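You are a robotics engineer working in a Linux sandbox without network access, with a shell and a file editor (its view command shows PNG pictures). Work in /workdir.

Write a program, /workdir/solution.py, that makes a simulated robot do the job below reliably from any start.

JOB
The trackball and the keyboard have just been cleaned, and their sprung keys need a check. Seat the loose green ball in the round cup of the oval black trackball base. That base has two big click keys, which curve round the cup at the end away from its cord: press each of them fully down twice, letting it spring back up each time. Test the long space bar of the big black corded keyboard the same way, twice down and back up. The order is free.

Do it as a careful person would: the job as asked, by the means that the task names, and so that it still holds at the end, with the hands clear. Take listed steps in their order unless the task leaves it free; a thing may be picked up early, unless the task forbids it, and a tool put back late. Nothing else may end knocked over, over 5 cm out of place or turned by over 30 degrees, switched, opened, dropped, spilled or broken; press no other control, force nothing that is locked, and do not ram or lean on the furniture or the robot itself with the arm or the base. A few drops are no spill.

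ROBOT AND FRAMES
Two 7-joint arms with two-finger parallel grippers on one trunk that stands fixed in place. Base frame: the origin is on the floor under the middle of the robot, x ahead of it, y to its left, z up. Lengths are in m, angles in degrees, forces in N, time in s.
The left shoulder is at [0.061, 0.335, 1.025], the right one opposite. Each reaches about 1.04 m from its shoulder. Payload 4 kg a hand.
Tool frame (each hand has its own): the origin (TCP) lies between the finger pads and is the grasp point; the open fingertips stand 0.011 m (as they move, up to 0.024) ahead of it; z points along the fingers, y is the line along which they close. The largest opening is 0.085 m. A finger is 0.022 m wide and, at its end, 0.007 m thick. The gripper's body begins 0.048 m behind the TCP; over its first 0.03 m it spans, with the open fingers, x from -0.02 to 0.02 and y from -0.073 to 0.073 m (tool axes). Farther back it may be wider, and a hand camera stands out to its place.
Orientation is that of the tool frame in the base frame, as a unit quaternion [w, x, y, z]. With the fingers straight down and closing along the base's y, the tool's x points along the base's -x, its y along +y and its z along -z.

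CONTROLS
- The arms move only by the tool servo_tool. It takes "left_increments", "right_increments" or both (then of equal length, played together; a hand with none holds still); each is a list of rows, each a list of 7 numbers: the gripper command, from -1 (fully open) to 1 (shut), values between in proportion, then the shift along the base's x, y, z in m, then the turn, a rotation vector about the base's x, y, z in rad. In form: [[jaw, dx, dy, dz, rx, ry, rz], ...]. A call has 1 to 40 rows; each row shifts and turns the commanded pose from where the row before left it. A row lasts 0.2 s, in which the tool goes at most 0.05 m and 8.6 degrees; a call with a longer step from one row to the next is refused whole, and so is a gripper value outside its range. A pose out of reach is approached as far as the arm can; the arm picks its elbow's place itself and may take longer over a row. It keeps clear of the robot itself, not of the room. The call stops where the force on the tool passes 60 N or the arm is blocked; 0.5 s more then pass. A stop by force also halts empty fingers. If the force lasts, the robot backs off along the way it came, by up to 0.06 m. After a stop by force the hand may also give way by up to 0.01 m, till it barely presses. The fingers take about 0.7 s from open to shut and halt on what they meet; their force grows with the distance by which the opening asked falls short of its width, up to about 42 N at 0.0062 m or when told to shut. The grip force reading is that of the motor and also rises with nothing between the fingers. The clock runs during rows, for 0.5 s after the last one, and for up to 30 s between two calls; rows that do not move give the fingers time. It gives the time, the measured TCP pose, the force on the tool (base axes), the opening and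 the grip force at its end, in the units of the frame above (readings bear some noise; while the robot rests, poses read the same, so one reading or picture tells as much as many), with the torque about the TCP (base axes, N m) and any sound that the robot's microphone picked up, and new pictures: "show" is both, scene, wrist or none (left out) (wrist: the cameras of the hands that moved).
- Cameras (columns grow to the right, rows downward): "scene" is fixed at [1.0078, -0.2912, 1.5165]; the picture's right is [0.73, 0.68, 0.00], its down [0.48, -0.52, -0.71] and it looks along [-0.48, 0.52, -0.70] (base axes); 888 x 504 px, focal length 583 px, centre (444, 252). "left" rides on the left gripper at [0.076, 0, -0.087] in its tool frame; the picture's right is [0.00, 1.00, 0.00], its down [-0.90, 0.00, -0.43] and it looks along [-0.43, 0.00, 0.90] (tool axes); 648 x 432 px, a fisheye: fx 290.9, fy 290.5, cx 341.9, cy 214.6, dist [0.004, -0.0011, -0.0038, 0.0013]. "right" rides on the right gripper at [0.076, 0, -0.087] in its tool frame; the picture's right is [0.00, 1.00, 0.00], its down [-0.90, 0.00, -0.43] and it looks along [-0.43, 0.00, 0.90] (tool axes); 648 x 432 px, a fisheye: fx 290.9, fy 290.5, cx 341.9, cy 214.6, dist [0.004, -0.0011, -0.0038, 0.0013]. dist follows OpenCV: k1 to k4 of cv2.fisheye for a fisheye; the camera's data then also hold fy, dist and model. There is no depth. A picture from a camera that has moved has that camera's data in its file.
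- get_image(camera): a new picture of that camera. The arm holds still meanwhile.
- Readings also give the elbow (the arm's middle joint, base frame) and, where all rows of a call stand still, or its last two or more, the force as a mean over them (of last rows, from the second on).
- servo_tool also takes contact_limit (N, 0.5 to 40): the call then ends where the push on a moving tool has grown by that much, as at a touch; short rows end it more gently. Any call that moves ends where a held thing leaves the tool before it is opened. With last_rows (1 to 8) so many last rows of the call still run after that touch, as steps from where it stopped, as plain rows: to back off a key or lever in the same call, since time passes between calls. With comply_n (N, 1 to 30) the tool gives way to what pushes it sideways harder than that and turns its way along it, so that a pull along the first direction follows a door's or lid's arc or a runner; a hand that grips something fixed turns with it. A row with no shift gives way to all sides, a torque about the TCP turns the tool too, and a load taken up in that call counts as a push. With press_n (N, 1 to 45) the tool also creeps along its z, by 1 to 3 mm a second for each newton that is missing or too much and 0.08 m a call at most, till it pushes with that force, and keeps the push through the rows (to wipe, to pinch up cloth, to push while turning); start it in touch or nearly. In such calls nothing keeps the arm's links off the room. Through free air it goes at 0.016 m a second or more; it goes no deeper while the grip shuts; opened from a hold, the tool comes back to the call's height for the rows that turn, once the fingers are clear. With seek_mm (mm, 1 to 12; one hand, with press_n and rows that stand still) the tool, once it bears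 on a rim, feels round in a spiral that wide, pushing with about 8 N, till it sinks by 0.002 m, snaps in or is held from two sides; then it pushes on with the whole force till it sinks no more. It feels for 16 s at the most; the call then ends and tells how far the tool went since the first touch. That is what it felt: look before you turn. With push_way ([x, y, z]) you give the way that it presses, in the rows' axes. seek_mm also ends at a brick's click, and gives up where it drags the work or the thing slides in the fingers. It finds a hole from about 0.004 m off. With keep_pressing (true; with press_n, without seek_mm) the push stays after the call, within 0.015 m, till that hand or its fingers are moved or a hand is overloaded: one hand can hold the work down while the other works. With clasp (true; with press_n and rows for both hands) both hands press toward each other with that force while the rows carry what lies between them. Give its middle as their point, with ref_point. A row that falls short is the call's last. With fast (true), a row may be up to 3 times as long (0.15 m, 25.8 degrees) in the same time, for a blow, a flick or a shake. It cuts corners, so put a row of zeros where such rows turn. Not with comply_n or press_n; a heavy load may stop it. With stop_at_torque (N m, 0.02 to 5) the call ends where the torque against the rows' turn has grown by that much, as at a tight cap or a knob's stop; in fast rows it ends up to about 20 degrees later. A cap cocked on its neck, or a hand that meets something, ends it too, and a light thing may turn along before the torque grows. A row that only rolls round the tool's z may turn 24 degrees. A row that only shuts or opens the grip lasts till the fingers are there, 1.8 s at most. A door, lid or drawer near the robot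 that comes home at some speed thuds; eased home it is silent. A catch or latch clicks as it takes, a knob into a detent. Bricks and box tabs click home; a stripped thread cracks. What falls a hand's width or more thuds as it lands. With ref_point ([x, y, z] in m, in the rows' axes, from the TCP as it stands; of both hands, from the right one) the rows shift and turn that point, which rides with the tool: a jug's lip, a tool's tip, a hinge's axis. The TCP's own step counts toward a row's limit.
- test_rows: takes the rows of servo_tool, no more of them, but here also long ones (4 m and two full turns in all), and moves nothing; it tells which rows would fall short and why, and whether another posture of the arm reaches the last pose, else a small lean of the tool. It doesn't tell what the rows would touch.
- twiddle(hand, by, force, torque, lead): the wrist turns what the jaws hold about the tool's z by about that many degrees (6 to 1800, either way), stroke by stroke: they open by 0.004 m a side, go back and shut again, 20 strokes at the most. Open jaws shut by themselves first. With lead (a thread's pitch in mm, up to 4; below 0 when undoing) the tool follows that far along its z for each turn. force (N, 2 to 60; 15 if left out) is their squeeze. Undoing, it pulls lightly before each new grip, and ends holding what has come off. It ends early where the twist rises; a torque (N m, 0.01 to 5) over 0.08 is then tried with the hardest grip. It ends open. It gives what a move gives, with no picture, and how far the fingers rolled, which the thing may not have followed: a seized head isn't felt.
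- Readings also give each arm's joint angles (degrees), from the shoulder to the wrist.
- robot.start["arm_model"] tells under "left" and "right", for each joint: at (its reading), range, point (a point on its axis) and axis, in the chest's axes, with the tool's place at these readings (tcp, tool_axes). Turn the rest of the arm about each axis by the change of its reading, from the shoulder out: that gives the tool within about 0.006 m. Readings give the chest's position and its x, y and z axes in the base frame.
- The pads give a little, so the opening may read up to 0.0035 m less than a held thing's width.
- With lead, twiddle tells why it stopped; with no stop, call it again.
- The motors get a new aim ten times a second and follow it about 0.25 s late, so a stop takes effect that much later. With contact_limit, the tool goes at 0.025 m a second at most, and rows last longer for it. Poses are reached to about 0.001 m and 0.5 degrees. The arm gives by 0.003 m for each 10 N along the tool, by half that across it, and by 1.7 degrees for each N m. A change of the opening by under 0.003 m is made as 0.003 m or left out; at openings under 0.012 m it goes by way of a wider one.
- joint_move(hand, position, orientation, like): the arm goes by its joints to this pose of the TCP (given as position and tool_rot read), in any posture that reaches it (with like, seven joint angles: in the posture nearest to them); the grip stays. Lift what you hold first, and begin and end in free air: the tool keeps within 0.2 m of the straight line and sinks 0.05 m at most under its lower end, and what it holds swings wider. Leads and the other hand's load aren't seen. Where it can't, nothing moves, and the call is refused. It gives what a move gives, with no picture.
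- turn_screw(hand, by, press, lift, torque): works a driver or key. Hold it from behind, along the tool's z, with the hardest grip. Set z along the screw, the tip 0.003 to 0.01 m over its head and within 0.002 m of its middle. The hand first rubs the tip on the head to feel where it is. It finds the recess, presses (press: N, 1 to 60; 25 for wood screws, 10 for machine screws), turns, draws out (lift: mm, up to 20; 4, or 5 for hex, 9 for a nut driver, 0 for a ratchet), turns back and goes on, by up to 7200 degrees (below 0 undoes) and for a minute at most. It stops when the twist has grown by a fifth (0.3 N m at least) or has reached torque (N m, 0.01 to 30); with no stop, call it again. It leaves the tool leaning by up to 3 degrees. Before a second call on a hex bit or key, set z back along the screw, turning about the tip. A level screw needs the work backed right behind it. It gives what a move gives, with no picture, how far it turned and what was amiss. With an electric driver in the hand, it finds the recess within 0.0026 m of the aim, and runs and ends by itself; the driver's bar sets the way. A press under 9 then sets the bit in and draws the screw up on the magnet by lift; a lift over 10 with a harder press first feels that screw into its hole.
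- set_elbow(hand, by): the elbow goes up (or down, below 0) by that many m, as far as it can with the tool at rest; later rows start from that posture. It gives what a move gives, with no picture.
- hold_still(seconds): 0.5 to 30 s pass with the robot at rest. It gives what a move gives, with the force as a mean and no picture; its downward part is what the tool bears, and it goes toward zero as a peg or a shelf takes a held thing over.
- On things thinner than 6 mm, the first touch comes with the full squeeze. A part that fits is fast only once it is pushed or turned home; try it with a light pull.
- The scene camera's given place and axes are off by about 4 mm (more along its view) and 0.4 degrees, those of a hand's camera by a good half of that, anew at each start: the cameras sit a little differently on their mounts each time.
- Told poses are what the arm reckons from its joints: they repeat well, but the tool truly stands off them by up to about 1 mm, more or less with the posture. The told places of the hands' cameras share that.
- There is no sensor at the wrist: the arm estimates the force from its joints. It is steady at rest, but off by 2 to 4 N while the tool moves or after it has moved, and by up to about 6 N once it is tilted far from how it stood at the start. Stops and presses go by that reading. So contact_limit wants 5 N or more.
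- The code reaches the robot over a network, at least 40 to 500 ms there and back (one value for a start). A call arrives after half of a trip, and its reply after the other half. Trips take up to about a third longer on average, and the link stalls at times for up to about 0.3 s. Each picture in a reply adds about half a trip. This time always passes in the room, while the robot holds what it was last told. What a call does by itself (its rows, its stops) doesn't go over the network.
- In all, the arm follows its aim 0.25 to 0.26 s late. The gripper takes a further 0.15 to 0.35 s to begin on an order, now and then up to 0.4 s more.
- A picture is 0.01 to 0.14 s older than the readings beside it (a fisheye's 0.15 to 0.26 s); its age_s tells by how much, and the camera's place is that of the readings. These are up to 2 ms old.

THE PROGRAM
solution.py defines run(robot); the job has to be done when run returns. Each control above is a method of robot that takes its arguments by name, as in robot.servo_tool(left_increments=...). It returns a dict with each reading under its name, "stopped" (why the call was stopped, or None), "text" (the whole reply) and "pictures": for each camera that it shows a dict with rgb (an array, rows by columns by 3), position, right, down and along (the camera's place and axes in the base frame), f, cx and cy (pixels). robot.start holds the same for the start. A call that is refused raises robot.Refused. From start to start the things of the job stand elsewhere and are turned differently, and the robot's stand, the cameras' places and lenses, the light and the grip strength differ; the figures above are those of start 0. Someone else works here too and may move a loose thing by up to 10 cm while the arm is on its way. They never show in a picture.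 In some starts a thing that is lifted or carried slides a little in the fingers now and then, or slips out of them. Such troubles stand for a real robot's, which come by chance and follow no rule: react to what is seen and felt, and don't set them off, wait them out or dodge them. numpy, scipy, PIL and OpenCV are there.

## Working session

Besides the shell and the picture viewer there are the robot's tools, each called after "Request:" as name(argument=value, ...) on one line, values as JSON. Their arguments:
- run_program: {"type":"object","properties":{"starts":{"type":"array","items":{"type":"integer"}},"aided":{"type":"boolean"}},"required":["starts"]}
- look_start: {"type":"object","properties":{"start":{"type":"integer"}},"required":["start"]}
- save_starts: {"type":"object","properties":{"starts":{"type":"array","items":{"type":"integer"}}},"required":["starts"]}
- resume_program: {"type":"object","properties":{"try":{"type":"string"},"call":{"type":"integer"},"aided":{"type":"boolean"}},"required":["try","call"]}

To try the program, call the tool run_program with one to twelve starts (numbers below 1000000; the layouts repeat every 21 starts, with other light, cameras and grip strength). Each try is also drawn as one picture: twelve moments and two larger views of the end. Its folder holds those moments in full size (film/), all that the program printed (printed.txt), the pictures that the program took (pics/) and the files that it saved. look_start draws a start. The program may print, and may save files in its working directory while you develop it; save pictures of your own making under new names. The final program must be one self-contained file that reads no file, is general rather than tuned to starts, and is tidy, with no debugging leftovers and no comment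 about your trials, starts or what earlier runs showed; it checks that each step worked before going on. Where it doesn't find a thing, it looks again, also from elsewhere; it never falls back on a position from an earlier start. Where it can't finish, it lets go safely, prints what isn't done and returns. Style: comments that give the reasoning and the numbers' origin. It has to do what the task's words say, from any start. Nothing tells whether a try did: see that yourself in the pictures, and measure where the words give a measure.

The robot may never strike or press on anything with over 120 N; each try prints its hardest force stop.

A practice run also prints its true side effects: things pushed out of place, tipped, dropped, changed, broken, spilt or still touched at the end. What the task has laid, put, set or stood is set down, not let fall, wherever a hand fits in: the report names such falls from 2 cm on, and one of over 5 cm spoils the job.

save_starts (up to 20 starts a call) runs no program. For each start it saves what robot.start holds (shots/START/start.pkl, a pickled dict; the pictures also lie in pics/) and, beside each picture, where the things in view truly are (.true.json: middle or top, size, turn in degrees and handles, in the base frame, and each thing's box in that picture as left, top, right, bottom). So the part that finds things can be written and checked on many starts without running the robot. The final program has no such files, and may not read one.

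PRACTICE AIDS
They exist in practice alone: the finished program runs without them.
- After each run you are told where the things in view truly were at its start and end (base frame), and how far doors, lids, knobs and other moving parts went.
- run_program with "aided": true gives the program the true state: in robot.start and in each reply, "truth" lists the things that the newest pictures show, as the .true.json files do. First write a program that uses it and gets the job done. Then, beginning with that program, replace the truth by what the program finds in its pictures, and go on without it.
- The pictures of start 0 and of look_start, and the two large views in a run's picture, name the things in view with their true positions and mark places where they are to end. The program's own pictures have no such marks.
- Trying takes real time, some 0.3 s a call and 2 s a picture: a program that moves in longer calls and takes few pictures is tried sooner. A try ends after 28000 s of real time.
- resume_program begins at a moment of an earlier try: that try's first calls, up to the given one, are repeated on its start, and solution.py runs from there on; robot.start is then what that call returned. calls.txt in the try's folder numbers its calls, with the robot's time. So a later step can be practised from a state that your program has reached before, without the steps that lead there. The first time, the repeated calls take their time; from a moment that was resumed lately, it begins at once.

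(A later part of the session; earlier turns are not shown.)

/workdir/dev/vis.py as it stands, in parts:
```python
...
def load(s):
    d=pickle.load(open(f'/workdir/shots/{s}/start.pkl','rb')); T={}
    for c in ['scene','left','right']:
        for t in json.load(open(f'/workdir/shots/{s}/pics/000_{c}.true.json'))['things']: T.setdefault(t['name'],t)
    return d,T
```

View /workdir/dev/a.png

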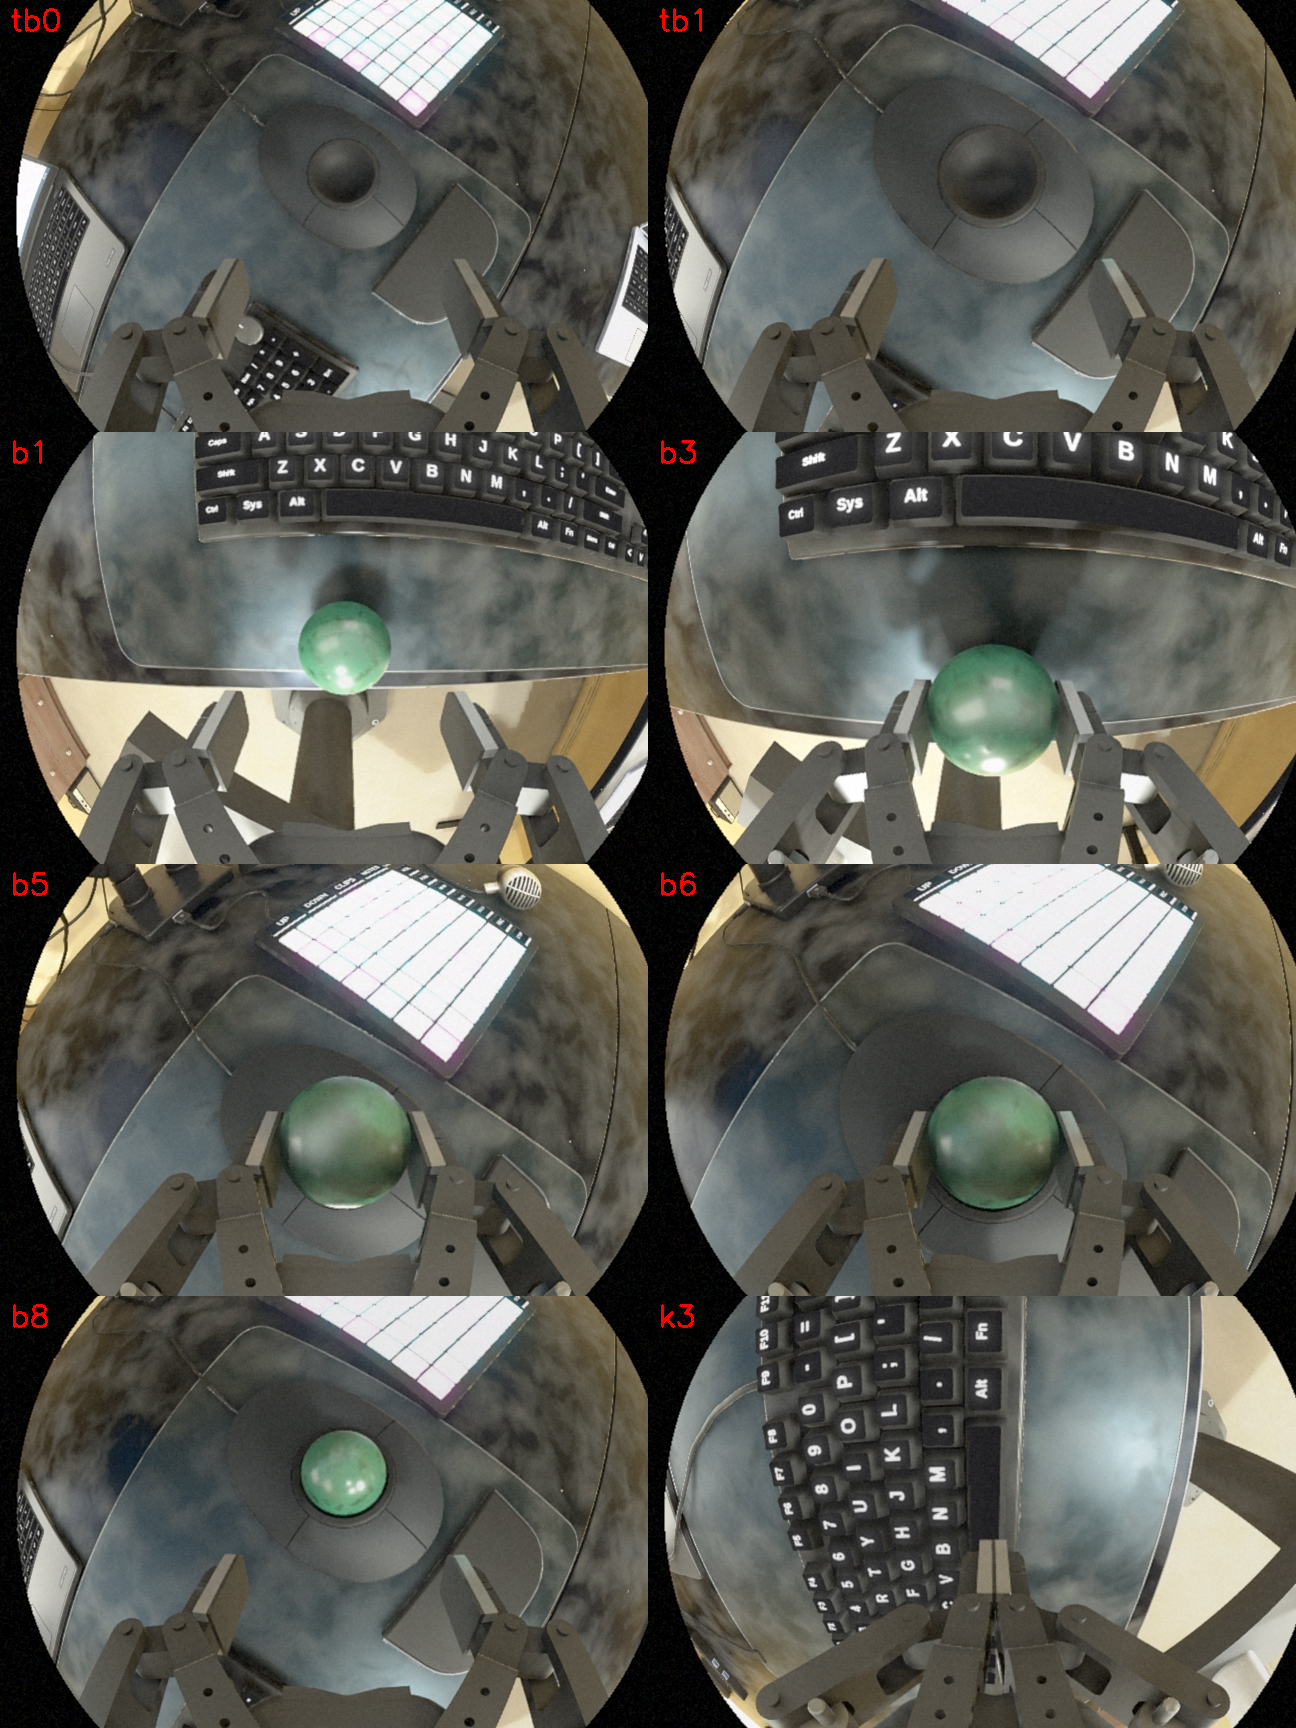

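```bash
cd /workdir/dev; cat > p_head.py <<'E'
import cv2
import numpy as np
from scipy import ndimage
from scipy.optimize import least_squares, minimize
from scipy.spatial import cKDTree
from scipy.spatial.transform import Rotation

UP = np.array([0.0, 0.0, 1.0])
DESK_GUESS = 0.75
BALL_RADIUS = 0.0275
KEY_PITCH = 0.019
KEY_SLOPE = 0.056
SPACE_HEIGHT = 0.029
LEGEND_SHIFT = 0.000

def wrap(angle):
    return (angle + np.pi) % (2 * np.pi) - np.pi


def heading(angle):
    return np.array([np.cos(angle), np.sin(angle), 0.0])


def placed(points, pose):
    """Points of a thing's own frame in the base frame; pose is (x, y, z, yaw)."""
    c, s = np.cos(pose[3]), np.sin(pose[3])
    return np.asarray(points, float) @ np.array([[c, s, 0], [-s, c, 0], [0, 0, 1]]) + pose[:3]


class View:
    """One picture with its camera's geometry (pinhole or OpenCV fisheye)."""

    def __init__(self, picture):
        self.rgb = np.asarray(picture["rgb"], np.float32)
        self.position = np.array(picture["position"], float)
        self.axes = np.array([picture[k] for k in ("right", "down", "along")], float)
        self.focal = np.array([picture["f"], picture.get("fy", picture["f"])], float)
        self.centre = np.array([picture["cx"], picture["cy"]], float)
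        self.dist = picture["dist"] if picture.get("model") == "fisheye" else None

    def _stretch(self, angle):
        return 1 + sum(k * angle ** (2 * i + 2) for i, k in enumerate(self.dist))

    def project(self, points):
        local = (np.asarray(points, float) - self.position) @ self.axes.T
        side, depth = local[..., :2], local[..., 2:]
        if self.dist is None:
            return self.centre + self.focal * side / np.maximum(depth, 1e-3)
        radius = np.linalg.norm(side, axis=-1, keepdims=True) + 1e-12
        angle = np.arctan2(radius, depth)
        return self.centre + self.focal * side / radius * angle * self._stretch(angle)

    def rays(self, pixels):
        side = (np.asarray(pixels, float) - self.centre) / self.focal
        radius = np.linalg.norm(side, axis=-1, keepdims=True) + 1e-12
        if self.dist is None:
            angle = np.arctan(radius)
        else:
            angle = radius / self._stretch(radius / self._stretch(radius))
        return np.concatenate([side / radius * np.sin(angle), np.cos(angle)], -1) @ self.axes

    def at_height(self, point, z):
        """Where the sight line through a point passes the height z."""
        way = np.asarray(point, float) - self.position
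        return self.position + way * (z - self.position[2]) / way[..., 2:]

    def inside(self, pixels, margin=3):
        rows, cols = self.rgb.shape[:2]
        return np.all((pixels > margin) & (pixels < np.array([cols, rows]) - 1 - margin), axis=-1)

    def from_above(self, image, middle, half, cell):
        """The image redrawn as a map of the level square round `middle`; also each cell's place."""
        steps = np.arange(-half, half, cell)
        places = np.asarray(middle, float) + np.stack([*np.meshgrid(steps, steps), np.zeros((len(steps),) * 2)], -1)
        pixels = self.project(places).astype(np.float32)
        flat = cv2.remap(image, pixels[..., 0], pixels[..., 1], cv2.INTER_LINEAR, borderMode=cv2.BORDER_REPLICATE)
        return flat, places, self.inside(pixels)


def peaks(score, spacing, least):
    """Rows and columns of the local maxima above `least`, best first."""
    rows, cols = np.nonzero((score == ndimage.maximum_filter(score, spacing)) & (score > least))
    order = np.argsort(-score[rows, cols])
    return rows[order], cols[order]

E
cat > p_kb.py <<'E'

def legend_layout():
    """Middles of the marked keys of a 104-key ANSI board, from the middle of the space bar's top."""
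    def run_of(first, count, step=1.0):
        return [first + step * i for i in range(count)]
    rows = {0: run_of(0.625, 3, 1.25) + run_of(10.625, 4, 1.25) + run_of(15.75, 3) + [19.5, 21],
            0.5: [22],
            1: [1.125] + run_of(2.75, 10) + [13.625, 16.75] + run_of(19, 3),
            2: [0.875] + run_of(2.25, 11) + [13.875] + run_of(19, 3),
            2.5: [22],
            3: [0.75] + run_of(2, 12) + [14.25] + run_of(15.75, 3) + run_of(19, 3),
            4: run_of(0.5, 13) + [14] + run_of(15.75, 3) + run_of(19, 4),
            5.25: [0.5] + run_of(2.5, 4) + run_of(7, 4) + run_of(11.5, 4) + run_of(15.75, 3)}
    return np.array([[(x - 6.875) * KEY_PITCH, y * KEY_PITCH + LEGEND_SHIFT, y * KEY_PITCH * KEY_SLOPE]
                     for y, xs in rows.items() for x in xs])


LEGENDS = legend_layout()


def legend_spots(view, middle, half, cell):
    """Small white marks on a dark ground, as points on the level of `middle`."""
    flat, places, seen = view.from_above(view.rgb.min(axis=2), middle, half, cell)
    small = cv2.GaussianBlur(flat, (0, 0), 0.0028 / cell)
    wide = cv2.GaussianBlur(flat, (0, 0), 0.007 / cell)
    ground = ndimage.minimum_filter(small, int(KEY_PITCH / cell))
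    score = (small - wide) * (seen & (small > 1.6 * ground))
    rows, cols = peaks(score, int(0.012 / cell) | 1, 4)
    return places[rows[:1500], cols[:1500]]


def fit_legends(view, spots, pose):
    """Pull the layout onto the spots; gives the pose and which legends found a spot."""
    tree = cKDTree(spots[:, :2])
    level = spots[0, 2]
    for tolerance in (0.007, 0.005, 0.004, 0.004):
        gaps, nearest = tree.query(view.at_height(placed(LEGENDS, pose), level)[:, :2])
        hit = gaps < tolerance
        if hit.sum() < 10:
            break

        def misfit(p):
            return (view.at_height(placed(LEGENDS[hit], p), level) - spots[nearest[hit]])[:, :2].ravel() * 1000
        pose = least_squares(misfit, pose, loss="soft_l1", x_scale=0.01).x
    return pose, hit


def find_keyboards(view, middle, half, cell):
    """Poses at which the layout fits the picture, as (legends matched, pose), best first."""
    spots = legend_spots(view, middle, half, cell)
    if len(spots) < 30:
        return []
    pairs = cKDTree(spots).query_pairs(3.9 * KEY_PITCH, output_type="ndarray")
    steps = (spots[pairs[:, 0]] - spots[pairs[:, 1]])[:, :2]
    steps = np.vstack([steps, -steps])
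    tree = cKDTree(steps)
    pitch, yaw = np.meshgrid(KEY_PITCH * np.exp(np.arange(-0.25, 0.25, 0.01)), np.radians(np.arange(0, 180, 0.5)))
    step = pitch[..., None] * np.stack([np.cos(yaw), np.sin(yaw)], -1)
    votes = sum(tree.query_ball_point(k * step, 0.002, return_length=True) for k in (1, 2, 3))
    votes = ndimage.gaussian_filter(votes.astype(float), 1.5, mode=("wrap", "nearest"))
    found = []
    for row, col in list(zip(*peaks(votes, 9, 15)))[:6]:
        z = view.position[2] + (middle[2] - view.position[2]) * KEY_PITCH / pitch[row, col]
        level = view.at_height(spots, z)
        for turn in (yaw[row, col], yaw[row, col] - np.pi):
            origins = (level[:, None] - placed(LEGENDS, np.array([0, 0, 0, turn]))).reshape(-1, 3)[:, :2]
            low = origins.min(axis=0)
            cells = ((origins - low) / 0.003).astype(int)
            counts = np.zeros(cells.max(axis=0) + 1, np.float32)
            np.add.at(counts, tuple(cells.T), 1)
            for best in list(zip(*peaks(cv2.GaussianBlur(counts, (0, 0), 1), 5, 1)))[:3]:
                guess = np.array([*(low + 0.003 * (np.array(best) + 0.5)), z - LEGENDS[:, 2].mean(), turn])
                pose, hit = fit_legends(view, spots, guess)
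                found.append((int(hit.sum()), pose))
    return sorted(found, key=lambda f: -f[0])

E
cat > t3.py <<'E'
import time,sys
from vis import load,pickle
exec(open('p_head.py').read()+open('p_kb.py').read())
np.set_printoptions(precision=1,suppress=True)
print(len(LEGENDS))
for s in range(40):
    d,T=load(s); sp=np.array(T['space key']['handles'][0]); yaw=np.radians(T['trackball cup']['yaw']-1.5)
    out=f'{s:2d}'
    for c in ['scene','left']:
        v=View(d['pictures'][c]); t=time.time()
        F=find_keyboards(v,[0.5,0,0.78],0.9,0.002)
        if not F: out+=' none'; continue
        n,p=F[0]; far=[m for m,q in F if np.linalg.norm(q[:2]-p[:2])>0.15]; near=[m for m,q in F if 0.01<np.linalg.norm(q[:2]-p[:2])<0.15]
        e=p[:3]-sp; e=np.array([e@heading(yaw),e@heading(yaw+np.pi/2),e[2]])
        out+=f' | {n} {max(near,default=0)} {max(far,default=0)} {e*1000} {np.degrees(wrap(p[3]-yaw)):.1f}'
    print(out, f'{time.time()-t:.1f}s')
E
python3 t3.py
```

```text
103
 0 | 101 74 45 [5.  1.5 2.3] -0.0 | 89 65 24 [ 3.   2.1 -3.8] 0.2 0.6s
 1 | 103 72 47 [-0.2  1.4 -3.3] 0.1 | 103 70 25 [-0.5 -0.1  4.1] 0.1 0.5s
 2 | 102 49 47 [2.4 5.4 7.6] -0.2 | 95 65 28 [-0.8  1.9  1.7] -0.3 0.6s
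 3 | 101 69 50 [ 1.8 -0.1  0.2] 0.0 | 84 60 24 [ 0.8  2.3 -0.5] -0.2 0.6s
 4 | 102 71 45 [ 1.9  3.5 -0.1] -0.2 | 89 69 25 [ 0.7  1.2 -0.5] 0.3 0.6s
 5 | 102 72 48 [-6.4  6.6 -9.8] -0.2 | 100 70 36 [1.  1.3 3.5] -0.1 0.6s
 6 | 82 61 50 [5.1 5.4 7. ] 0.2 | 86 61 26 [-0.3  2.9 -5.3] -0.1 0.5s
 7 | 100 41 46 [-2.1 -1.8 -2.5] 0.1 | 100 71 37 [-2.   1.5 -1.2] -0.2 0.6s
 8 | 88 63 25 [ 8.1  5.  -7.7] 0.3 | 96 69 21 [ 0.2  2.1 -1. ] -0.2 0.5s
 9 | 100 73 34 [ 4.9 -4.  11.2] -0.2 | 90 64 28 [0.1 2.6 2.8] -0.3 0.6s
10 | 101 73 41 [ 1.2 -7.8  2.6] 0.4 | 91 66 22 [ 0.7  0.9 -2.7] -0.2 0.5s
11 | 102 71 45 [ 2.1  7.7 -4.5] -0.2 | 99 71 27 [-4.1 -0.2 -1.9] -0.2 0.6s
12 | 103 70 23 [-0.3  0.8 13.5] 0.0 | 81 60 24 [ 1.9  0.3 -1.9] 0.3 0.6s
13 | 101 70 46 [ 0.9 10.6 -4. ] -0.1 | 101 70 32 [-2.  -0.9 -1.1] 0.4 0.6s
14 | 103 48 45 [-9.   0.7  1.1] -0.4 | 95 67 26 [-4.5 -0.6  2.2] -0.1 0.5s
15 | 102 70 32 [ -4.8  -9.8 -17.1] 0.4 | 87 63 28 [-4.  -0.1  1.1] 0.1 0.6s
16 | 81 60 47 [-2.3 -3.1 -0.2] -0.1 | 86 62 26 [ 2.7 -0.9  2.7] -0.2 0.5s
17 | 101 70 51 [ 8.  6. -2.] -0.2 | 101 69 31 [-0.2  4.5  0.4] 0.1 0.6s
18 | 102 72 51 [ 5.7 -3.1  5.9] -0.5 | 100 68 37 [2.  0.4 1.6] -0.0 0.6s
19 | 103 73 33 [3.7 1.9 5.1] -0.3 | 83 63 25 [-1.4  4.1 -0.1] 0.0 0.6s
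20 | 102 74 33 [-3.4  0.7 30.5] -0.1 | 99 68 27 [-1.4  3.8 -0.1] -0.0 0.5s
21 | 102 71 43 [ -6.2  -2.5 -13. ] 0.3 | 96 69 22 [ 0.5 -0.8  2.9] -0.4 0.7s
22 | 103 71 50 [-1.6  6.  -5.3] -0.1 | 101 72 28 [-1.4  3.6  1.3] 0.2 0.6s
23 | 101 70 31 [ 7.1  1.3 12.6] -0.1 | 100 71 29 [ 0.5 -1.1 -0.2] -0.2 0.6s
24 | 103 58 50 [7.7 1.7 0.8] -0.1 | 99 68 28 [0.4 6.1 0.1] -0.2 0.6s
25 | 102 70 51 [-3.6 -3.1  5. ] 0.0 | 102 73 29 [0.5 2.9 0.9] -0.1 0.6s
26 | 101 70 49 [-1.2  5.  22.5] -0.1 | 101 69 41 [-0.5 -1.2  1.2] -0.2 0.6s
27 | 102 71 26 [ 8.7 -1.8 -2. ] -0.3 | 100 71 30 [ 2.2 -2.1  0.4] -0.2 0.6s
28 | 102 44 51 [ -3.7   1.3 -15.2] 0.5 | 94 67 25 [-1.5  2.7  0.1] -0.2 0.5s
29 | 102 70 49 [-4.8 13.3 -0.8] 0.0 | 89 66 28 [ 4.   1.9 -1.8] -0.2 0.7s
30 | 100 71 35 [ 6.4  5.6 11.3] -0.7 | 101 69 27 [-1.6 -2.8 -0.2] -0.3 0.6s
31 | 54 43 43 [-35.6   6.    0.9] -0.4 | 85 62 25 [ 2.9  0.2 -0.2] 0.2 0.6s
32 | 102 71 53 [ 6.2  3.5 16.6] 0.1 | 94 66 30 [ 1.7  0.9 -1.4] -0.1 0.6s
33 | 103 70 21 [-1.3 -0.4 -8. ] 0.0 | 102 67 25 [-3.   1.5  3.1] 0.0 0.7s
34 | 103 71 48 [-1.5  5.3  2.8] -0.4 | 92 67 31 [ 4.3  1.9 -1.1] 0.2 0.6s
35 | 102 45 48 [-0.9  1.9 -1. ] 0.2 | 97 68 31 [-2.1  0.4  0.5] -0.3 0.6s
36 | 102 72 52 [ 0.5 -1.1 -6. ] -0.0 | 95 69 30 [-3.7  0.   3.5] 0.0 0.5s
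37 | 77 57 48 [-7.6  4.9  2.3] -0.2 | 83 61 27 [-0.9 -0.3  0.3] 0.4 0.5s
38 | 102 71 49 [ 9.7  4.5 -1.4] -0.1 | 83 62 25 [-1.9  2.9  0.1] 0.1 0.6s
39 | 102 70 36 [ 0.1 10.   3.5] -0.3 | 103 71 22 [-0.7  2.4  1. ] -0.4 0.7s
```

```bash
cd /workdir/dev; cat > t4.py <<'E'
import time,sys
from vis import load,pickle
exec(open('p_head.py').read())
np.set_printoptions(precision=4,suppress=True,linewidth=200)
A=pickle.load(open('../runs/003_start6/pics.pkl','rb')); B=pickle.load(open('../runs/004_start2/pics.pkl','rb'))
V=[(View(A[n]),np.array([0.674,-0.532,0.764,np.radians(-7)])) for n in ['tb1','tb2']]+[(View(B[n]),np.array([0.9585,0.137,0.764,np.radians(38)])) for n in ['tb0','tb1']]
ims=[]
for v,pose in V:
    for z,r0,r1 in [(0.031,0.024,0.042),(0.014,0.055,0.115)]:
        th=np.radians(np.arange(0,360,0.5)); r=np.linspace(r0,r1,120)
        P=np.stack([r[:,None]*np.cos(th),r[:,None]*np.sin(th),np.full((120,720),z)],-1)
        uv=v.project(placed(P,pose)).astype(np.float32)
        im=cv2.remap(v.rgb,uv[...,0],uv[...,1],cv2.INTER_CUBIC)
        im=np.clip((im-np.median(im))*3+100,0,255).astype(np.uint8).copy()
        if z<0.02:
            a,b,c=0.092,0.064,0.011
            t=np.radians(np.arange(0,360,6)); x,y=c+a*np.cos(t),b*np.sin(t)
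            for X,Y in zip(x,y): cv2.circle(im,(int(np.degrees(np.arctan2(Y,X))%360*2),int((np.hypot(X,Y)-r0)/(r1-r0)*119)),1,(255,0,0),-1)
        else:
            for R in (0.030,0.036): im[int((R-r0)/(r1-r0)*119),::10]=(255,0,0)
        ims.append(im)
cv2.imwrite('a.png',np.vstack(ims)[:,:,::-1])
E
python3 t4.py
```

```text
(no output)
```

View /workdir/dev/a.png

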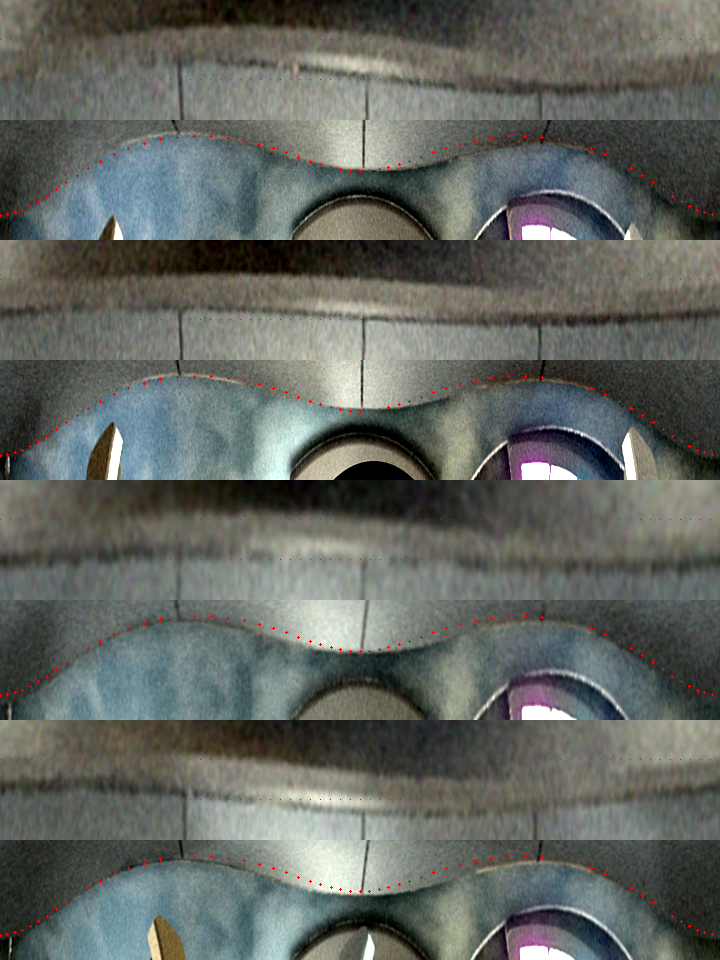

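```bash
cd /workdir/dev; sed -i 's/LEGEND_SHIFT = 0.000/LEGEND_SHIFT = 0.0014/' p_head.py; cat > p_base.py <<'E'
CUP_RADIUS, RIM_HEIGHT = 0.029, 0.036
RING_RADIUS, RING_HEIGHT = 0.0357, 0.031
OVAL_AXES, OVAL_SHIFT, OVAL_HEIGHT = (0.092, 0.064), 0.011, 0.014


def oval_radius(angle):
    """Distance from the cup's axis to the base's outline in that direction."""
    c, s = np.cos(angle) / OVAL_AXES[0], np.sin(angle) / OVAL_AXES[1]
    k, q = OVAL_SHIFT / OVAL_AXES[0], c * c + s * s
    return (k * c + np.sqrt(k * k * c * c + q * (1 - k * k))) / q


def shell_point(angle, share):
    """A point of the domed shell, `share` of the way from the ring to the outline."""
    radius = RING_RADIUS + share * (oval_radius(angle) - RING_RADIUS)
    z = RING_HEIGHT - (RING_HEIGHT - OVAL_HEIGHT) * share ** 1.7
    return np.stack(np.broadcast_arrays(radius * np.cos(angle), radius * np.sin(angle), z), -1)


def base_outlines():
    """The base's lines as short strokes (pairs of points), by name."""
    def strokes(line):
        return np.stack([line[:-1], line[1:]], 1)
    around = np.linspace(0, 2 * np.pi, 61)
    rim = np.stack([CUP_RADIUS * np.cos(around), CUP_RADIUS * np.sin(around), np.full(61, RIM_HEIGHT)], -1)
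    seams = [strokes(shell_point(a, np.linspace(0.08, 0.95, 16))) for a in np.radians([90, 180, 270])]
    return {"rim": strokes(rim), "ring": strokes(shell_point(around, 0.0)),
            "oval": strokes(shell_point(around, 1.0)), "seams": np.concatenate(seams)}


BASE_LINES = base_outlines()


def edge_field(rgb, blur, spread):
    """Edge direction as a doubled angle (two channels), near unit length on any clear edge."""
    smooth = cv2.GaussianBlur(np.log(rgb + 20), (0, 0), blur)
    gx, gy = (cv2.Sobel(smooth, cv2.CV_32F, *d) for d in ((1, 0), (0, 1)))
    parts = np.stack([(gx * gx - gy * gy).sum(2), (2 * gx * gy).sum(2), (gx * gx + gy * gy).sum(2)], -1)
    parts = cv2.GaussianBlur(parts, (0, 0), spread)
    return parts[..., :2] / (parts[..., 2:] + np.percentile(parts[..., 2], 60) + 1e-9)


def line_support(view, field, strokes):
    """Per stroke: 1 where the picture has an edge along it, about 0 on plain or mottled ground."""
    ends = view.project(strokes)
    middle, way = ends.mean(axis=-2), ends[..., 1, :] - ends[..., 0, :]
    twice = 2 * np.arctan2(way[..., 1], way[..., 0])
    a, b = (ndimage.map_coordinates(field[..., k], [middle[..., 1], middle[..., 0]], order=1) for k in (0, 1))
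    return -(a * np.cos(twice) + b * np.sin(twice))


def climb(score, pose, steps):
    """The nearest maximum of score(pose), varying the parts of the pose that have a step."""
    steps = np.diag(steps)[np.nonzero(steps)]
    start = np.vstack([np.zeros(len(steps)), np.eye(len(steps))])
    best = minimize(lambda x: -score(pose + x @ steps), start[0], method="Nelder-Mead",
                    options={"initial_simplex": start, "xatol": 0.03, "fatol": 1e-3})
    return -best.fun, pose + best.x @ steps


def find_bases(view, middle, half):
    """Poses at which the base's lines fit the picture, as (support, pose), best first."""
    field = edge_field(view.rgb, 0.8, 1.0)
    cell = 0.002
    _, places, seen = view.from_above(view.rgb[..., 0], np.asarray(middle) + RIM_HEIGHT * UP, half, cell)
    flat = view.from_above(view.rgb, np.asarray(middle) + RIM_HEIGHT * UP, half, cell)[0]
    flat_field = edge_field(flat, 0.9, 0.8) * seen[..., None]
    y, x = np.mgrid[-22:23, -22:23] * cell
    band = np.exp(-0.5 * ((np.hypot(x, y) - CUP_RADIUS) / 0.002) ** 2)
    twice = 2 * np.arctan2(y, x)
    roundness = sum(cv2.filter2D(flat_field[..., k], -1, band * wave(twice) / band.sum())
                    for k, wave in enumerate((np.cos, np.sin)))
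    rows, cols = peaks(roundness, 9, 0.05)
    lines = np.concatenate([BASE_LINES[k] for k in ("rim", "ring", "oval", "oval", "seams")])

    def support(pose):
        return line_support(view, field, placed(lines, pose)).mean()
    found = []
    for place in places[rows[:25], cols[:25]]:
        poses = [np.array([*place[:2], middle[2], yaw]) for yaw in np.radians(np.arange(0, 360, 8))]
        found.append(max(((support(p), p) for p in poses), key=lambda f: f[0]))
    found = sorted(found, key=lambda f: -f[0])[:5]
    return sorted((climb(support, pose, [0.002, 0.002, 0.003, 0.06]) for _, pose in found), key=lambda f: -f[0])

E
cat > p_ball.py <<'E'

def greenness(rgb):
    """How far green exceeds red and blue, as a share of itself, so that the light level drops out."""
    smooth = cv2.GaussianBlur(rgb, (0, 0), 0.8)
    return (smooth[..., 1] - np.maximum(smooth[..., 0], smooth[..., 2])) / (smooth[..., 1] + 15)


def find_balls(view):
    """Round green patches, each as (the ball's middle judged by its size, roundness), roundest first."""
    green = greenness(view.rgb)
    labels, count = ndimage.label(green > 0.07)
    found = []
    for label, box in enumerate(ndimage.find_objects(labels), 1):
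        patch = labels[box] == label
        if patch.sum() < 60 or np.percentile(green[box][patch], 75) < 0.14:
            continue
        solid = ndimage.binary_fill_holes(patch).astype(np.uint8)
        outline = max(cv2.findContours(solid, cv2.RETR_EXTERNAL, cv2.CHAIN_APPROX_NONE)[0], key=len)
        rays = view.rays(outline[:, 0] + [box[1].start, box[0].start])
        picks = rays[np.random.default_rng(0).integers(len(rays), size=(200, 3))]
        axes = np.cross(picks[:, 1] - picks[:, 0], picks[:, 2] - picks[:, 0])
        axes *= np.sign(axes @ rays[0])[:, None] / (np.linalg.norm(axes, axis=1, keepdims=True) + 1e-12)
        angles = np.arccos(np.clip(axes @ rays.T, -1, 1))
        halves = np.arccos(np.clip((axes * picks[:, 0]).sum(1), -1, 1))[:, None]
        beyond = (angles - halves) / (0.8 / view.focal[0] + 0.015 * np.minimum(halves, 0.3))
        on = np.abs(beyond) < 1
        best = on[np.argmax((on.sum(1) - (beyond > 2).sum(1)) * (halves[:, 0] < 0.5))]
        if best.sum() < 12:
            continue
        axis = np.linalg.lstsq(rays[best], np.ones(best.sum()), rcond=None)[0]
        half = np.arccos(min(1.0, 1 / np.linalg.norm(axis))) + 0.5 / view.focal[0]
        roundness = best.sum() / (4 * np.sqrt(2) * half * view.focal[0])
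        found.append((view.position + axis / np.linalg.norm(axis) * BALL_RADIUS / np.sin(half), roundness))
    return sorted(found, key=lambda f: -f[1])

E
cat > t5.py <<'E'
import time,sys
from vis import load,pickle
exec(''.join(open(f).read() for f in ['p_head.py','p_kb.py','p_base.py','p_ball.py']))
np.set_printoptions(precision=0,suppress=True)
for s in range(40):
    d,T=load(s); cup=np.array(T['trackball cup']['top'])-[0,0,0.011]; yaw=np.radians(T['trackball cup']['yaw']+83); b=np.array(T['trackball ball']['centre'])
    v=View(d['pictures']['scene']); t=time.time()
    F=find_bases(v,[0.5,0,0.764+0.01*(s%3-1)],0.9)
    n,p=F[0]; far=[m for m,q in F if np.linalg.norm(q[:2]-p[:2])>0.03]
    out=f'{s:2d} {n:.2f} {max(far,default=0):.2f} {(v.at_height(p[:3],0.764)-cup)[:2]*1000} {np.degrees(wrap(p[3]-yaw)):.0f} '
    for c in ['scene','left','right']:
        v=View(d['pictures'][c]); out+='|'
        for q,r in find_balls(v):
            if np.linalg.norm(v.at_height(q,b[2])-b)<0.03: out+=f' {r:.2f} {(v.at_height(q,b[2])-b)[:2]*1000} {np.linalg.norm(q-v.position)/np.linalg.norm(b-v.position):.2f}'
            else: out+=f' X{r:.2f},z{q[2]:.2f}'
    print(out)
E
python3 t5.py
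```

```text
 0 0.61 0.38 [ 2. -5.] -2 | 0.91 [ 0. -1.] 0.87| 1.00 [ 2. -2.] 0.96| 1.02 [-1.  4.] 0.93
 1 0.61 0.34 [ 2. -2.] -1 | X7.78,z-14.26 0.93 [ 2. -1.] 0.90| 0.88 [-2. -3.] 0.91| 0.96 [3. 1.] 0.93 X0.71,z0.38
 2 0.59 0.35 [4. 3.] -2 | 1.08 [-1.  8.] 1.07| 1.00 [-1.  1.] 0.89| 1.03 [-2. -4.] 0.90
 3 0.55 0.33 [ 0. -2.] 2 | X1.55,z0.55 X1.16,z-0.39 X1.10,z-0.25 X0.17,z1.56| 0.78 [ 2. -1.] 0.90| 0.97 [-3. -3.] 0.93 X0.80,z0.34
 4 0.53 0.42 [ 1. -4.] -2 | 0.94 [ 2. -2.] 0.92 X0.52,z1.05| 1.04 [-1. -2.] 0.89| 0.63 [-2.  1.] 0.95
 5 0.58 0.36 [0. 3.] -2 | 0.99 [3. 3.] 0.93| 1.00 [ 0. -2.] 0.90| 1.01 [-2. -2.] 0.91
 6 0.55 0.39 [ 4. -9.] -2 | X1.33,z0.88 0.92 [ 2. -9.] 0.91 X0.86,z0.96| 0.91 [-4.  2.] 0.93| 1.04 [-2. -5.] 0.95
 7 0.61 0.31 [-3. -7.] -3 | 0.94 [-5. -5.] 0.94| 0.93 [-3. -0.] 0.90| 0.94 [-4. -4.] 0.94
 8 0.68 0.42 [ -4. -14.] -1 | 1.10 [ -5. -19.] 1.04| 0.98 [-3. -1.] 0.89| 1.03 [-6. -6.] 0.95
 9 0.69 0.28 [-4. -3.] -2 | 0.89 [-10.   4.] 0.94| 0.99 [ 0. -1.] 0.91| 0.99 [-2.  4.] 0.88
10 0.68 0.35 [-5. -6.] -1 | 1.01 [-10.  -5.] 0.93| 0.99 [-2. -0.] 0.88| 1.01 [ 0. -1.] 0.87 X0.88,z0.26
11 0.70 0.34 [ 8. -6.] -3 | 0.96 [ 8. -4.] 0.96| 1.01 [-5.  0.] 0.93| 0.91 [-1. -1.] 0.94
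12 0.48 0.42 [  0. -14.] -3 | 1.06 [-3. -7.] 0.89|| 1.07 [-1.  0.] 0.91
13 0.60 0.37 [ 8. -0.] -2 | 0.84 [11. -3.] 0.80| 0.51 [-5. -9.] 0.77| 1.01 [-3. -3.] 0.88
14 0.55 0.35 [-10.   3.] -2 | 0.78 [-9.  8.] 0.89| 0.93 [-4.  3.] 0.92| 0.98 [ -2. -10.] 0.93
15 0.51 0.36 [-13. -15.] -1 | 0.96 [ -9. -18.] 0.91| 0.98 [-4.  2.] 0.92| 1.00 [-2.  1.] 0.90
16 0.64 0.41 [-5.  8.] 1 | X0.69,z0.18| 0.93 [-3. -3.] 0.91| 0.94 [-0. -7.] 0.90
17 0.51 0.35 [ 8. -6.] 0 | 1.01 [ 9. -8.] 0.92 X0.93,z0.32 X0.63,z0.32| 0.99 [0. 1.] 0.90| 0.77 [-2.  6.] 0.92
18 0.50 0.41 [-9. -7.] 2 | X8.13,z-12.62 X1.98,z0.03 0.90 [-9.  0.] 0.88 X0.71,z0.95| 1.01 [-3. -0.] 0.95| 1.04 [ -1. -11.] 0.89
19 0.53 0.37 [ 0. -4.] -1 | X8.13,z-16.27 1.06 [-0.  3.] 1.01| 1.01 [ 0. -0.] 0.92| 1.03 [ -0. -10.] 0.96
20 0.54 0.32 [-7. 21.] -2 | X0.95,z0.90 X0.67,z-0.07| 0.96 [-0.  2.] 0.92| 0.99 [-1. -3.] 0.92
21 0.66 0.38 [ -3. -10.] -2 | 0.89 [ -1. -12.] 1.00| 0.92 [-2. -3.] 0.91| 0.90 [-2.  2.] 0.94 X0.90,z0.33
22 0.59 0.43 [3. 0.] -2 | 0.92 [2. 1.] 0.81 X0.70,z0.52| 0.84 [1. 0.] 0.88| X0.99,z0.14 0.93 [-2.  2.] 0.91
23 0.70 0.38 [1. 1.] -2 | 1.02 [-8.  6.] 1.02| 0.82 [-3. -4.] 0.91| 0.99 [-0. -2.] 0.90
24 0.56 0.36 [ 6. -7.] 2 | 0.94 [ 3. -5.] 0.82| 0.89 [3. 2.] 0.91| 1.04 [-3. -5.] 0.95
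25 0.54 0.40 [-7. -0.] -1 | 0.95 [-13.   1.] 0.90|| 1.03 [-1. -9.] 0.90
26 0.57 0.37 [-4.  6.] 1 | 0.93 [-15.  12.] 0.87| 0.92 [-4. -2.] 0.91| 0.98 [1. 1.] 0.93
27 0.62 0.36 [-12.  -9.] 1 | 0.90 [-5. -8.] 0.98 X0.57,z1.07| 1.00 [-5. -1.] 0.92| 1.02 [-4. -4.] 0.93
28 0.68 0.35 [  3. -15.] -2 | 1.01 [  6. -17.] 0.98| 0.48 [4. 6.] 0.79| 0.98 [-0.  3.] 0.93
29 0.48 0.35 [12.  8.] -1 | X10.61,z-20.54 1.09 [10.  4.] 0.97 X0.57,z1.17 X0.24,z1.55| 1.00 [-2. -4.] 0.96| 1.07 [-4.  8.] 0.91
30 0.67 0.32 [3. 2.] -2 | 0.96 [-3. 12.] 0.96| 0.99 [-5. -3.] 0.91| 1.02 [1. 1.] 0.91
31 0.68 0.39 [ 1. -4.] -3 | 0.97 [-1.  2.] 1.01| 1.00 [-0. -4.] 0.92| 0.90 [-4. -4.] 0.94
32 0.59 0.35 [0. 2.] -1 | 0.82 [-12.   8.] 0.90| 0.99 [-1. -2.] 0.94| 0.96 [3. 0.] 0.93 X0.94,z0.35 X0.87,z0.39
33 0.47 0.46 [-1. 15.] -3 | 1.09 [-2.  4.] 0.91| 0.98 [-2.  4.] 0.94| 1.05 [ -8. -14.] 0.99
34 0.55 0.38 [-1.  1.] -2 | X1.69,z-1.44 X1.66,z-0.10 1.06 [-4.  5.] 0.86| 1.04 [ 1. -5.] 0.93| 1.08 [-1. -1.] 0.95
35 0.65 0.41 [-0. -3.] -2 | 1.01 [-2. -2.] 1.02 X0.51,z1.05| 0.96 [-2.  2.] 0.92| 0.99 [-6. -8.] 0.96
36 0.57 0.36 [ 0. -6.] -2 | 0.87 [ 0. -8.] 0.88 X0.77,z0.55| 0.90 [-4.  0.] 0.92| 0.97 [-4. -9.] 0.92
37 0.60 0.40 [2. 9.] -1 | X0.55,z0.39 X0.48,z0.59 0.42 [5. 1.] 0.68| 0.80 [-3.  1.] 0.93| 0.94 [-4. -6.] 0.95
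38 0.59 0.42 [11. -9.] -0 | X1.08,z-0.64 0.98 [ 12. -11.] 0.94| 1.00 [-1. -0.] 0.96| 0.55 [ -3. -14.] 0.94
39 0.54 0.42 [ 6. -2.] -1 | 0.86 [8. 2.] 0.86| 0.90 [-0.  1.] 0.92|
```

```bash
cd /workdir/dev; cat > t6.py <<'E'
import time,sys
from vis import load,pickle
exec(''.join(open(f).read() for f in ['p_head.py','p_kb.py','p_base.py','p_ball.py']))
np.set_printoptions(precision=2,suppress=True,linewidth=200)
tiles=[];st=[]
for s in range(40):
    d,T=load(s); b=np.array(T['trackball ball']['centre'])
    for c in ['scene','left','right']:
        v=View(d['pictures'][c]); g=greenness(v.rgb)
        uv=np.stack(np.meshgrid(np.arange(g.shape[1]),np.arange(g.shape[0])),-1)
        w=b-v.position; D=np.linalg.norm(w); a=np.arccos(np.clip(v.rays(uv)@w/D,-1,1))/(0.0275/D)
        if (a<0.6).sum()>10: st.append([s,'scene left right'.split().index(c),np.median(g[a<0.6]),np.percentile(g[(a>1.5)&(a<2.5)],90)])
    if s in (4,8,12,16,18,22,25,33,38,39):
        v=View(d['pictures']['scene']); F=find_bases(v,[0.5,0,0.764+0.01*(s%3-1)],0.9)
        n,p=[(m,q) for m,q in F if np.linalg.norm(q[:2]-F[0][1][:2])>0.03][0]
        im=v.rgb.astype(np.uint8).copy()
        for q in v.project(placed(np.concatenate(list(BASE_LINES.values()))[::3,0],p)): cv2.circle(im,tuple(q.astype(int)),0,(255,0,0))
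        c=v.project(p[:3]).astype(int); im=np.pad(im,((80,80),(80,80),(0,0))); tiles.append(im[c[1]:c[1]+160,c[0]:c[0]+160]); 
st=np.array(st); print(st[np.argsort(st[:,2])[:12]].T); print(st[np.argsort(-st[:,3])[:8]].T); print(np.percentile(st[:,2],[10,50,90]))
cv2.imwrite('a.png',np.vstack([np.hstack(tiles[:5]),np.hstack(tiles[5:])])[:,:,::-1])
E
python3 t6.py
```

```text
[[12.   21.   16.   25.   25.    0.   18.   21.   18.   31.   32.   34.  ]
 [ 1.    0.    0.    0.    2.    1.    1.    1.    0.    1.    2.    1.  ]
 [-0.05  0.14  0.16  0.16  0.18  0.18  0.19  0.19  0.19  0.19  0.19  0.19]
 [ 0.03  0.06  0.08  0.01  0.04  0.02  0.02  0.04  0.04  0.03  0.01  0.04]]
[[16.    3.   37.   13.   22.   21.   17.   12.  ]
 [ 0.    0.    0.    1.    1.    0.    1.    0.  ]
 [ 0.16  0.2   0.2   0.26  0.24  0.14  0.22  0.25]
 [ 0.08  0.08  0.07  0.07  0.07  0.06  0.06  0.06]]
[0.19 0.23 0.27]
```

View /workdir/dev/a.png

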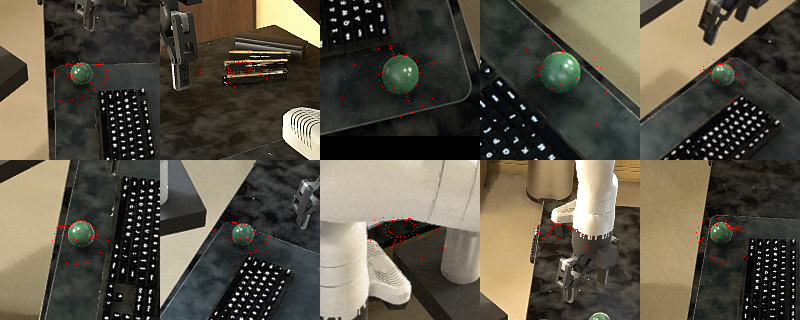

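```bash
cd /workdir/dev; python3 - <<'E'
s=open('p_base.py').read()
s=s.replace('''    return parts[..., :2] / (parts[..., 2:] + np.percentile(parts[..., 2], 60) + 1e-9)
''','''    field = parts[..., :2] / (parts[..., 2:] + np.percentile(parts[..., 2], 60) + 1e-9)
    return field - cv2.GaussianBlur(field, (0, 0), 8 * spread)
''')
s=s.replace('''    _, places, seen = view.from_above(view.rgb[..., 0], np.asarray(middle) + RIM_HEIGHT * UP, half, cell)
    flat = view.from_above(view.rgb, np.asarray(middle) + RIM_HEIGHT * UP, half, cell)[0]
''','''    flat, places, seen = view.from_above(view.rgb, np.asarray(middle) + RIM_HEIGHT * UP, half, cell)
''')
s=s.replace('''    rows, cols = peaks(roundness, 9, 0.05)
''','''    black = (flat.max(axis=2) < 130) & (greenness(flat) < 0.1)
    blackness = cv2.blur(black.astype(np.float32), (int(2 * RING_RADIUS / cell),) * 2)
    rows, cols = peaks(roundness * (blackness > 0.85), 9, 0.05)
''')
open('p_base.py','w').write(s)
open('p_ball.py','w').write('''

def greenness(rgb):
    """How far green exceeds red and blue, as a share of itself, so that the light level drops out."""
    smooth = cv2.GaussianBlur(rgb, (0, 0), 0.8)
    return (smooth[..., 1] - np.maximum(smooth[..., 0], smooth[..., 2])) / (smooth[..., 1] + 15)


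def green_outlines(view):
    """The outlines (pixels) of the green patches, each cut halfway between its colour and its ground's."""
    green = greenness(view.rgb)
    seeds, _ = ndimage.label(green > 0.115)
    for label, box in enumerate(ndimage.find_objects(seeds), 1):
        box = tuple(slice(max(s.start - 8, 0), s.stop + 8) for s in box)
        seed, near = seeds[box] == label, green[box]
        if seed.sum() < 40 or np.percentile(near[seed], 75) < 0.14:
            continue
        patches, _ = ndimage.label(near > (np.median(near[seed]) + np.median(near[~seed])) / 2)
        patch = patches == np.argmax(np.bincount(patches[seed])[1:]) + 1
        outline = max(cv2.findContours(patch.astype(np.uint8), cv2.RETR_EXTERNAL, cv2.CHAIN_APPROX_NONE)[0], key=len)
        yield outline[:, 0] + [box[1].start, box[0].start]


def find_balls(view):
    """Round green patches, each as (the ball's middle judged by its size, roundness), roundest first."""
    found = []
    pixel = 1 / view.focal[0]
    for outline in green_outlines(view):
        rays = view.rays(outline)
        picks = rays[np.random.default_rng(0).integers(len(rays), size=(300, 3))]
        axes = np.cross(picks[:, 1] - picks[:, 0], picks[:, 2] - picks[:, 0])
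        axes *= np.sign(axes @ rays[0])[:, None] / (np.linalg.norm(axes, axis=1, keepdims=True) + 1e-12)
        angles = np.arccos(np.clip(axes @ rays.T, -1, 1))
        halves = np.arccos(np.clip((axes * picks[:, 0]).sum(1), -1, 1))[:, None]
        beyond = (angles - halves) / (0.8 * pixel + 0.015 * halves)
        on = np.abs(beyond) < 1
        best = on[np.argmax((on.sum(1) - (beyond > 2).sum(1)) * (halves[:, 0] < 0.5))]
        axis = np.linalg.lstsq(rays[best], np.ones(best.sum()), rcond=None)[0]
        half = np.arccos(min(1.0, 1 / np.linalg.norm(axis))) + 0.5 * pixel
        roundness = best.sum() / (4 * np.sqrt(2) * half / pixel)
        if half > 5 * pixel and roundness > 0.3:
            found.append((view.position + axis / np.linalg.norm(axis) * BALL_RADIUS / np.sin(half), roundness))
    return sorted(found, key=lambda f: -f[1])

''')
E
cat > t5.py <<'E'
import time,sys
from vis import load,pickle
exec(''.join(open(f).read() for f in ['p_head.py','p_kb.py','p_base.py','p_ball.py']))
np.set_printoptions(precision=2,suppress=True,linewidth=200)
S=[];B=[];X=[]
for s in range(40):
    d,T=load(s); cup=np.array(T['trackball cup']['top'])-[0,0,0.011]; yaw=np.radians(T['trackball cup']['yaw']+83); b=np.array(T['trackball ball']['centre'])
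    v=View(d['pictures']['scene']); t=time.time()
    F=find_bases(v,[0.5,0,0.764+0.01*(s%3-1)],0.9)
    n,p=F[0]; far=[m for m,q in F if np.linalg.norm(q[:2]-p[:2])>0.03]
    S.append([s,n,max(far,default=0),np.linalg.norm(v.at_height(p[:3],0.764)-cup)*1000,np.degrees(wrap(p[3]-yaw))])
    for k,c in enumerate(['scene','left','right']):
        v=View(d['pictures'][c]); ok=0
        for q,r in find_balls(v):
            if np.linalg.norm(v.at_height(q,b[2])-b)<0.03: ok=1;B.append([s,k,r,np.linalg.norm(q-v.position)/np.linalg.norm(b-v.position),q[2]-b[2]])
            else: X.append([s,k,r,q[2]])
        if not ok: print('no ball',s,c)
S=np.array(S);B=np.array(B);X=np.array(X)
print(S[np.argsort(S[:,1]-S[:,2])[:5]],np.abs(S).max(0))
for k in range(3): print(np.percentile(B[B[:,1]==k][:,2:],[0,10,50,90,100],axis=0).T)
print(X[X[:,3]>0.55].T)
P=pickle.load(open('../runs/004_start2/pics.pkl','rb'))
for n,t in [('b0',[0.467,0.372,0.791]),('b1',[0.467,0.372,0.791]),('b2',[0.467,0.372,0.791]),('b3',[0.467,0.372,0.791]),('b4',[0.467,0.372,0.861]),('b5',[0.959,0.136,0.86]),('b6',[0.959,0.137,0.811]),('b8',[0.958,0.137,0.802])]:
    print(n,[((q-t)*1000,round(r,2)) for q,r in find_balls(View(P[n]))][:2])
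E
python3 t5.py
```

```text
no ball 12 left
no ball 20 scene
no ball 25 left
no ball 39 right
[[33.    0.35  0.33 15.37 -0.93]
 [ 4.    0.39  0.32  3.49  1.88]
 [38.    0.45  0.37 13.51  1.49]
 [18.    0.38  0.3  11.    2.15]
 [19.    0.36  0.25  2.77  0.16]] [39.    0.49  0.37 22.14  3.26]
[[ 0.69  0.84  0.93  1.08  1.12]
 [ 0.86  0.92  0.97  1.08  1.11]
 [-0.09 -0.05  0.02  0.07  0.1 ]]
[[0.73 0.82 0.92 1.01 1.04]
 [0.93 0.94 0.96 0.98 0.99]
 [0.   0.01 0.01 0.02 0.03]]
[[ 0.53  0.87  0.95  1.06  1.07]
 [ 0.93  0.95  0.98  1.01  1.05]
 [-0.03 -0.01  0.01  0.02  0.03]]
[[ 3.    3.    4.    6.    6.   18.   18.   20.   27.   35.   35.   36.   37.   38.  ]
 [ 0.    0.    0.    0.    0.    0.    0.    0.    0.    0.    0.    0.    0.    0.  ]
 [ 0.63  0.61  0.55  1.37  1.33  0.71  0.54  0.9   0.65  0.53  0.38  0.79  0.48  0.41]
 [ 1.01  1.04  1.03  0.89  0.86  0.97  1.18  0.81  1.02  0.94  1.08  0.56  0.59  0.73]]
b0 [(array([ 1.96, -0.29,  3.66]), np.float64(1.0))]
b1 [(array([ 2.24, -0.48,  1.37]), np.float64(0.92))]
b2 [(array([1.12, 0.08, 2.19]), np.float64(0.8))]
b3 [(array([ 1.86, -0.12,  2.25]), np.float64(0.68))]
b4 [(array([ 0.66, -0.89,  1.43]), np.float64(0.7))]
b5 [(array([-0.94, -1.38,  2.86]), np.float64(0.64))]
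b6 [(array([-1.46, -1.  ,  3.98]), np.float64(0.7))]
b8 [(array([-5.09, -0.1 ,  5.44]), np.float64(0.91))]
```

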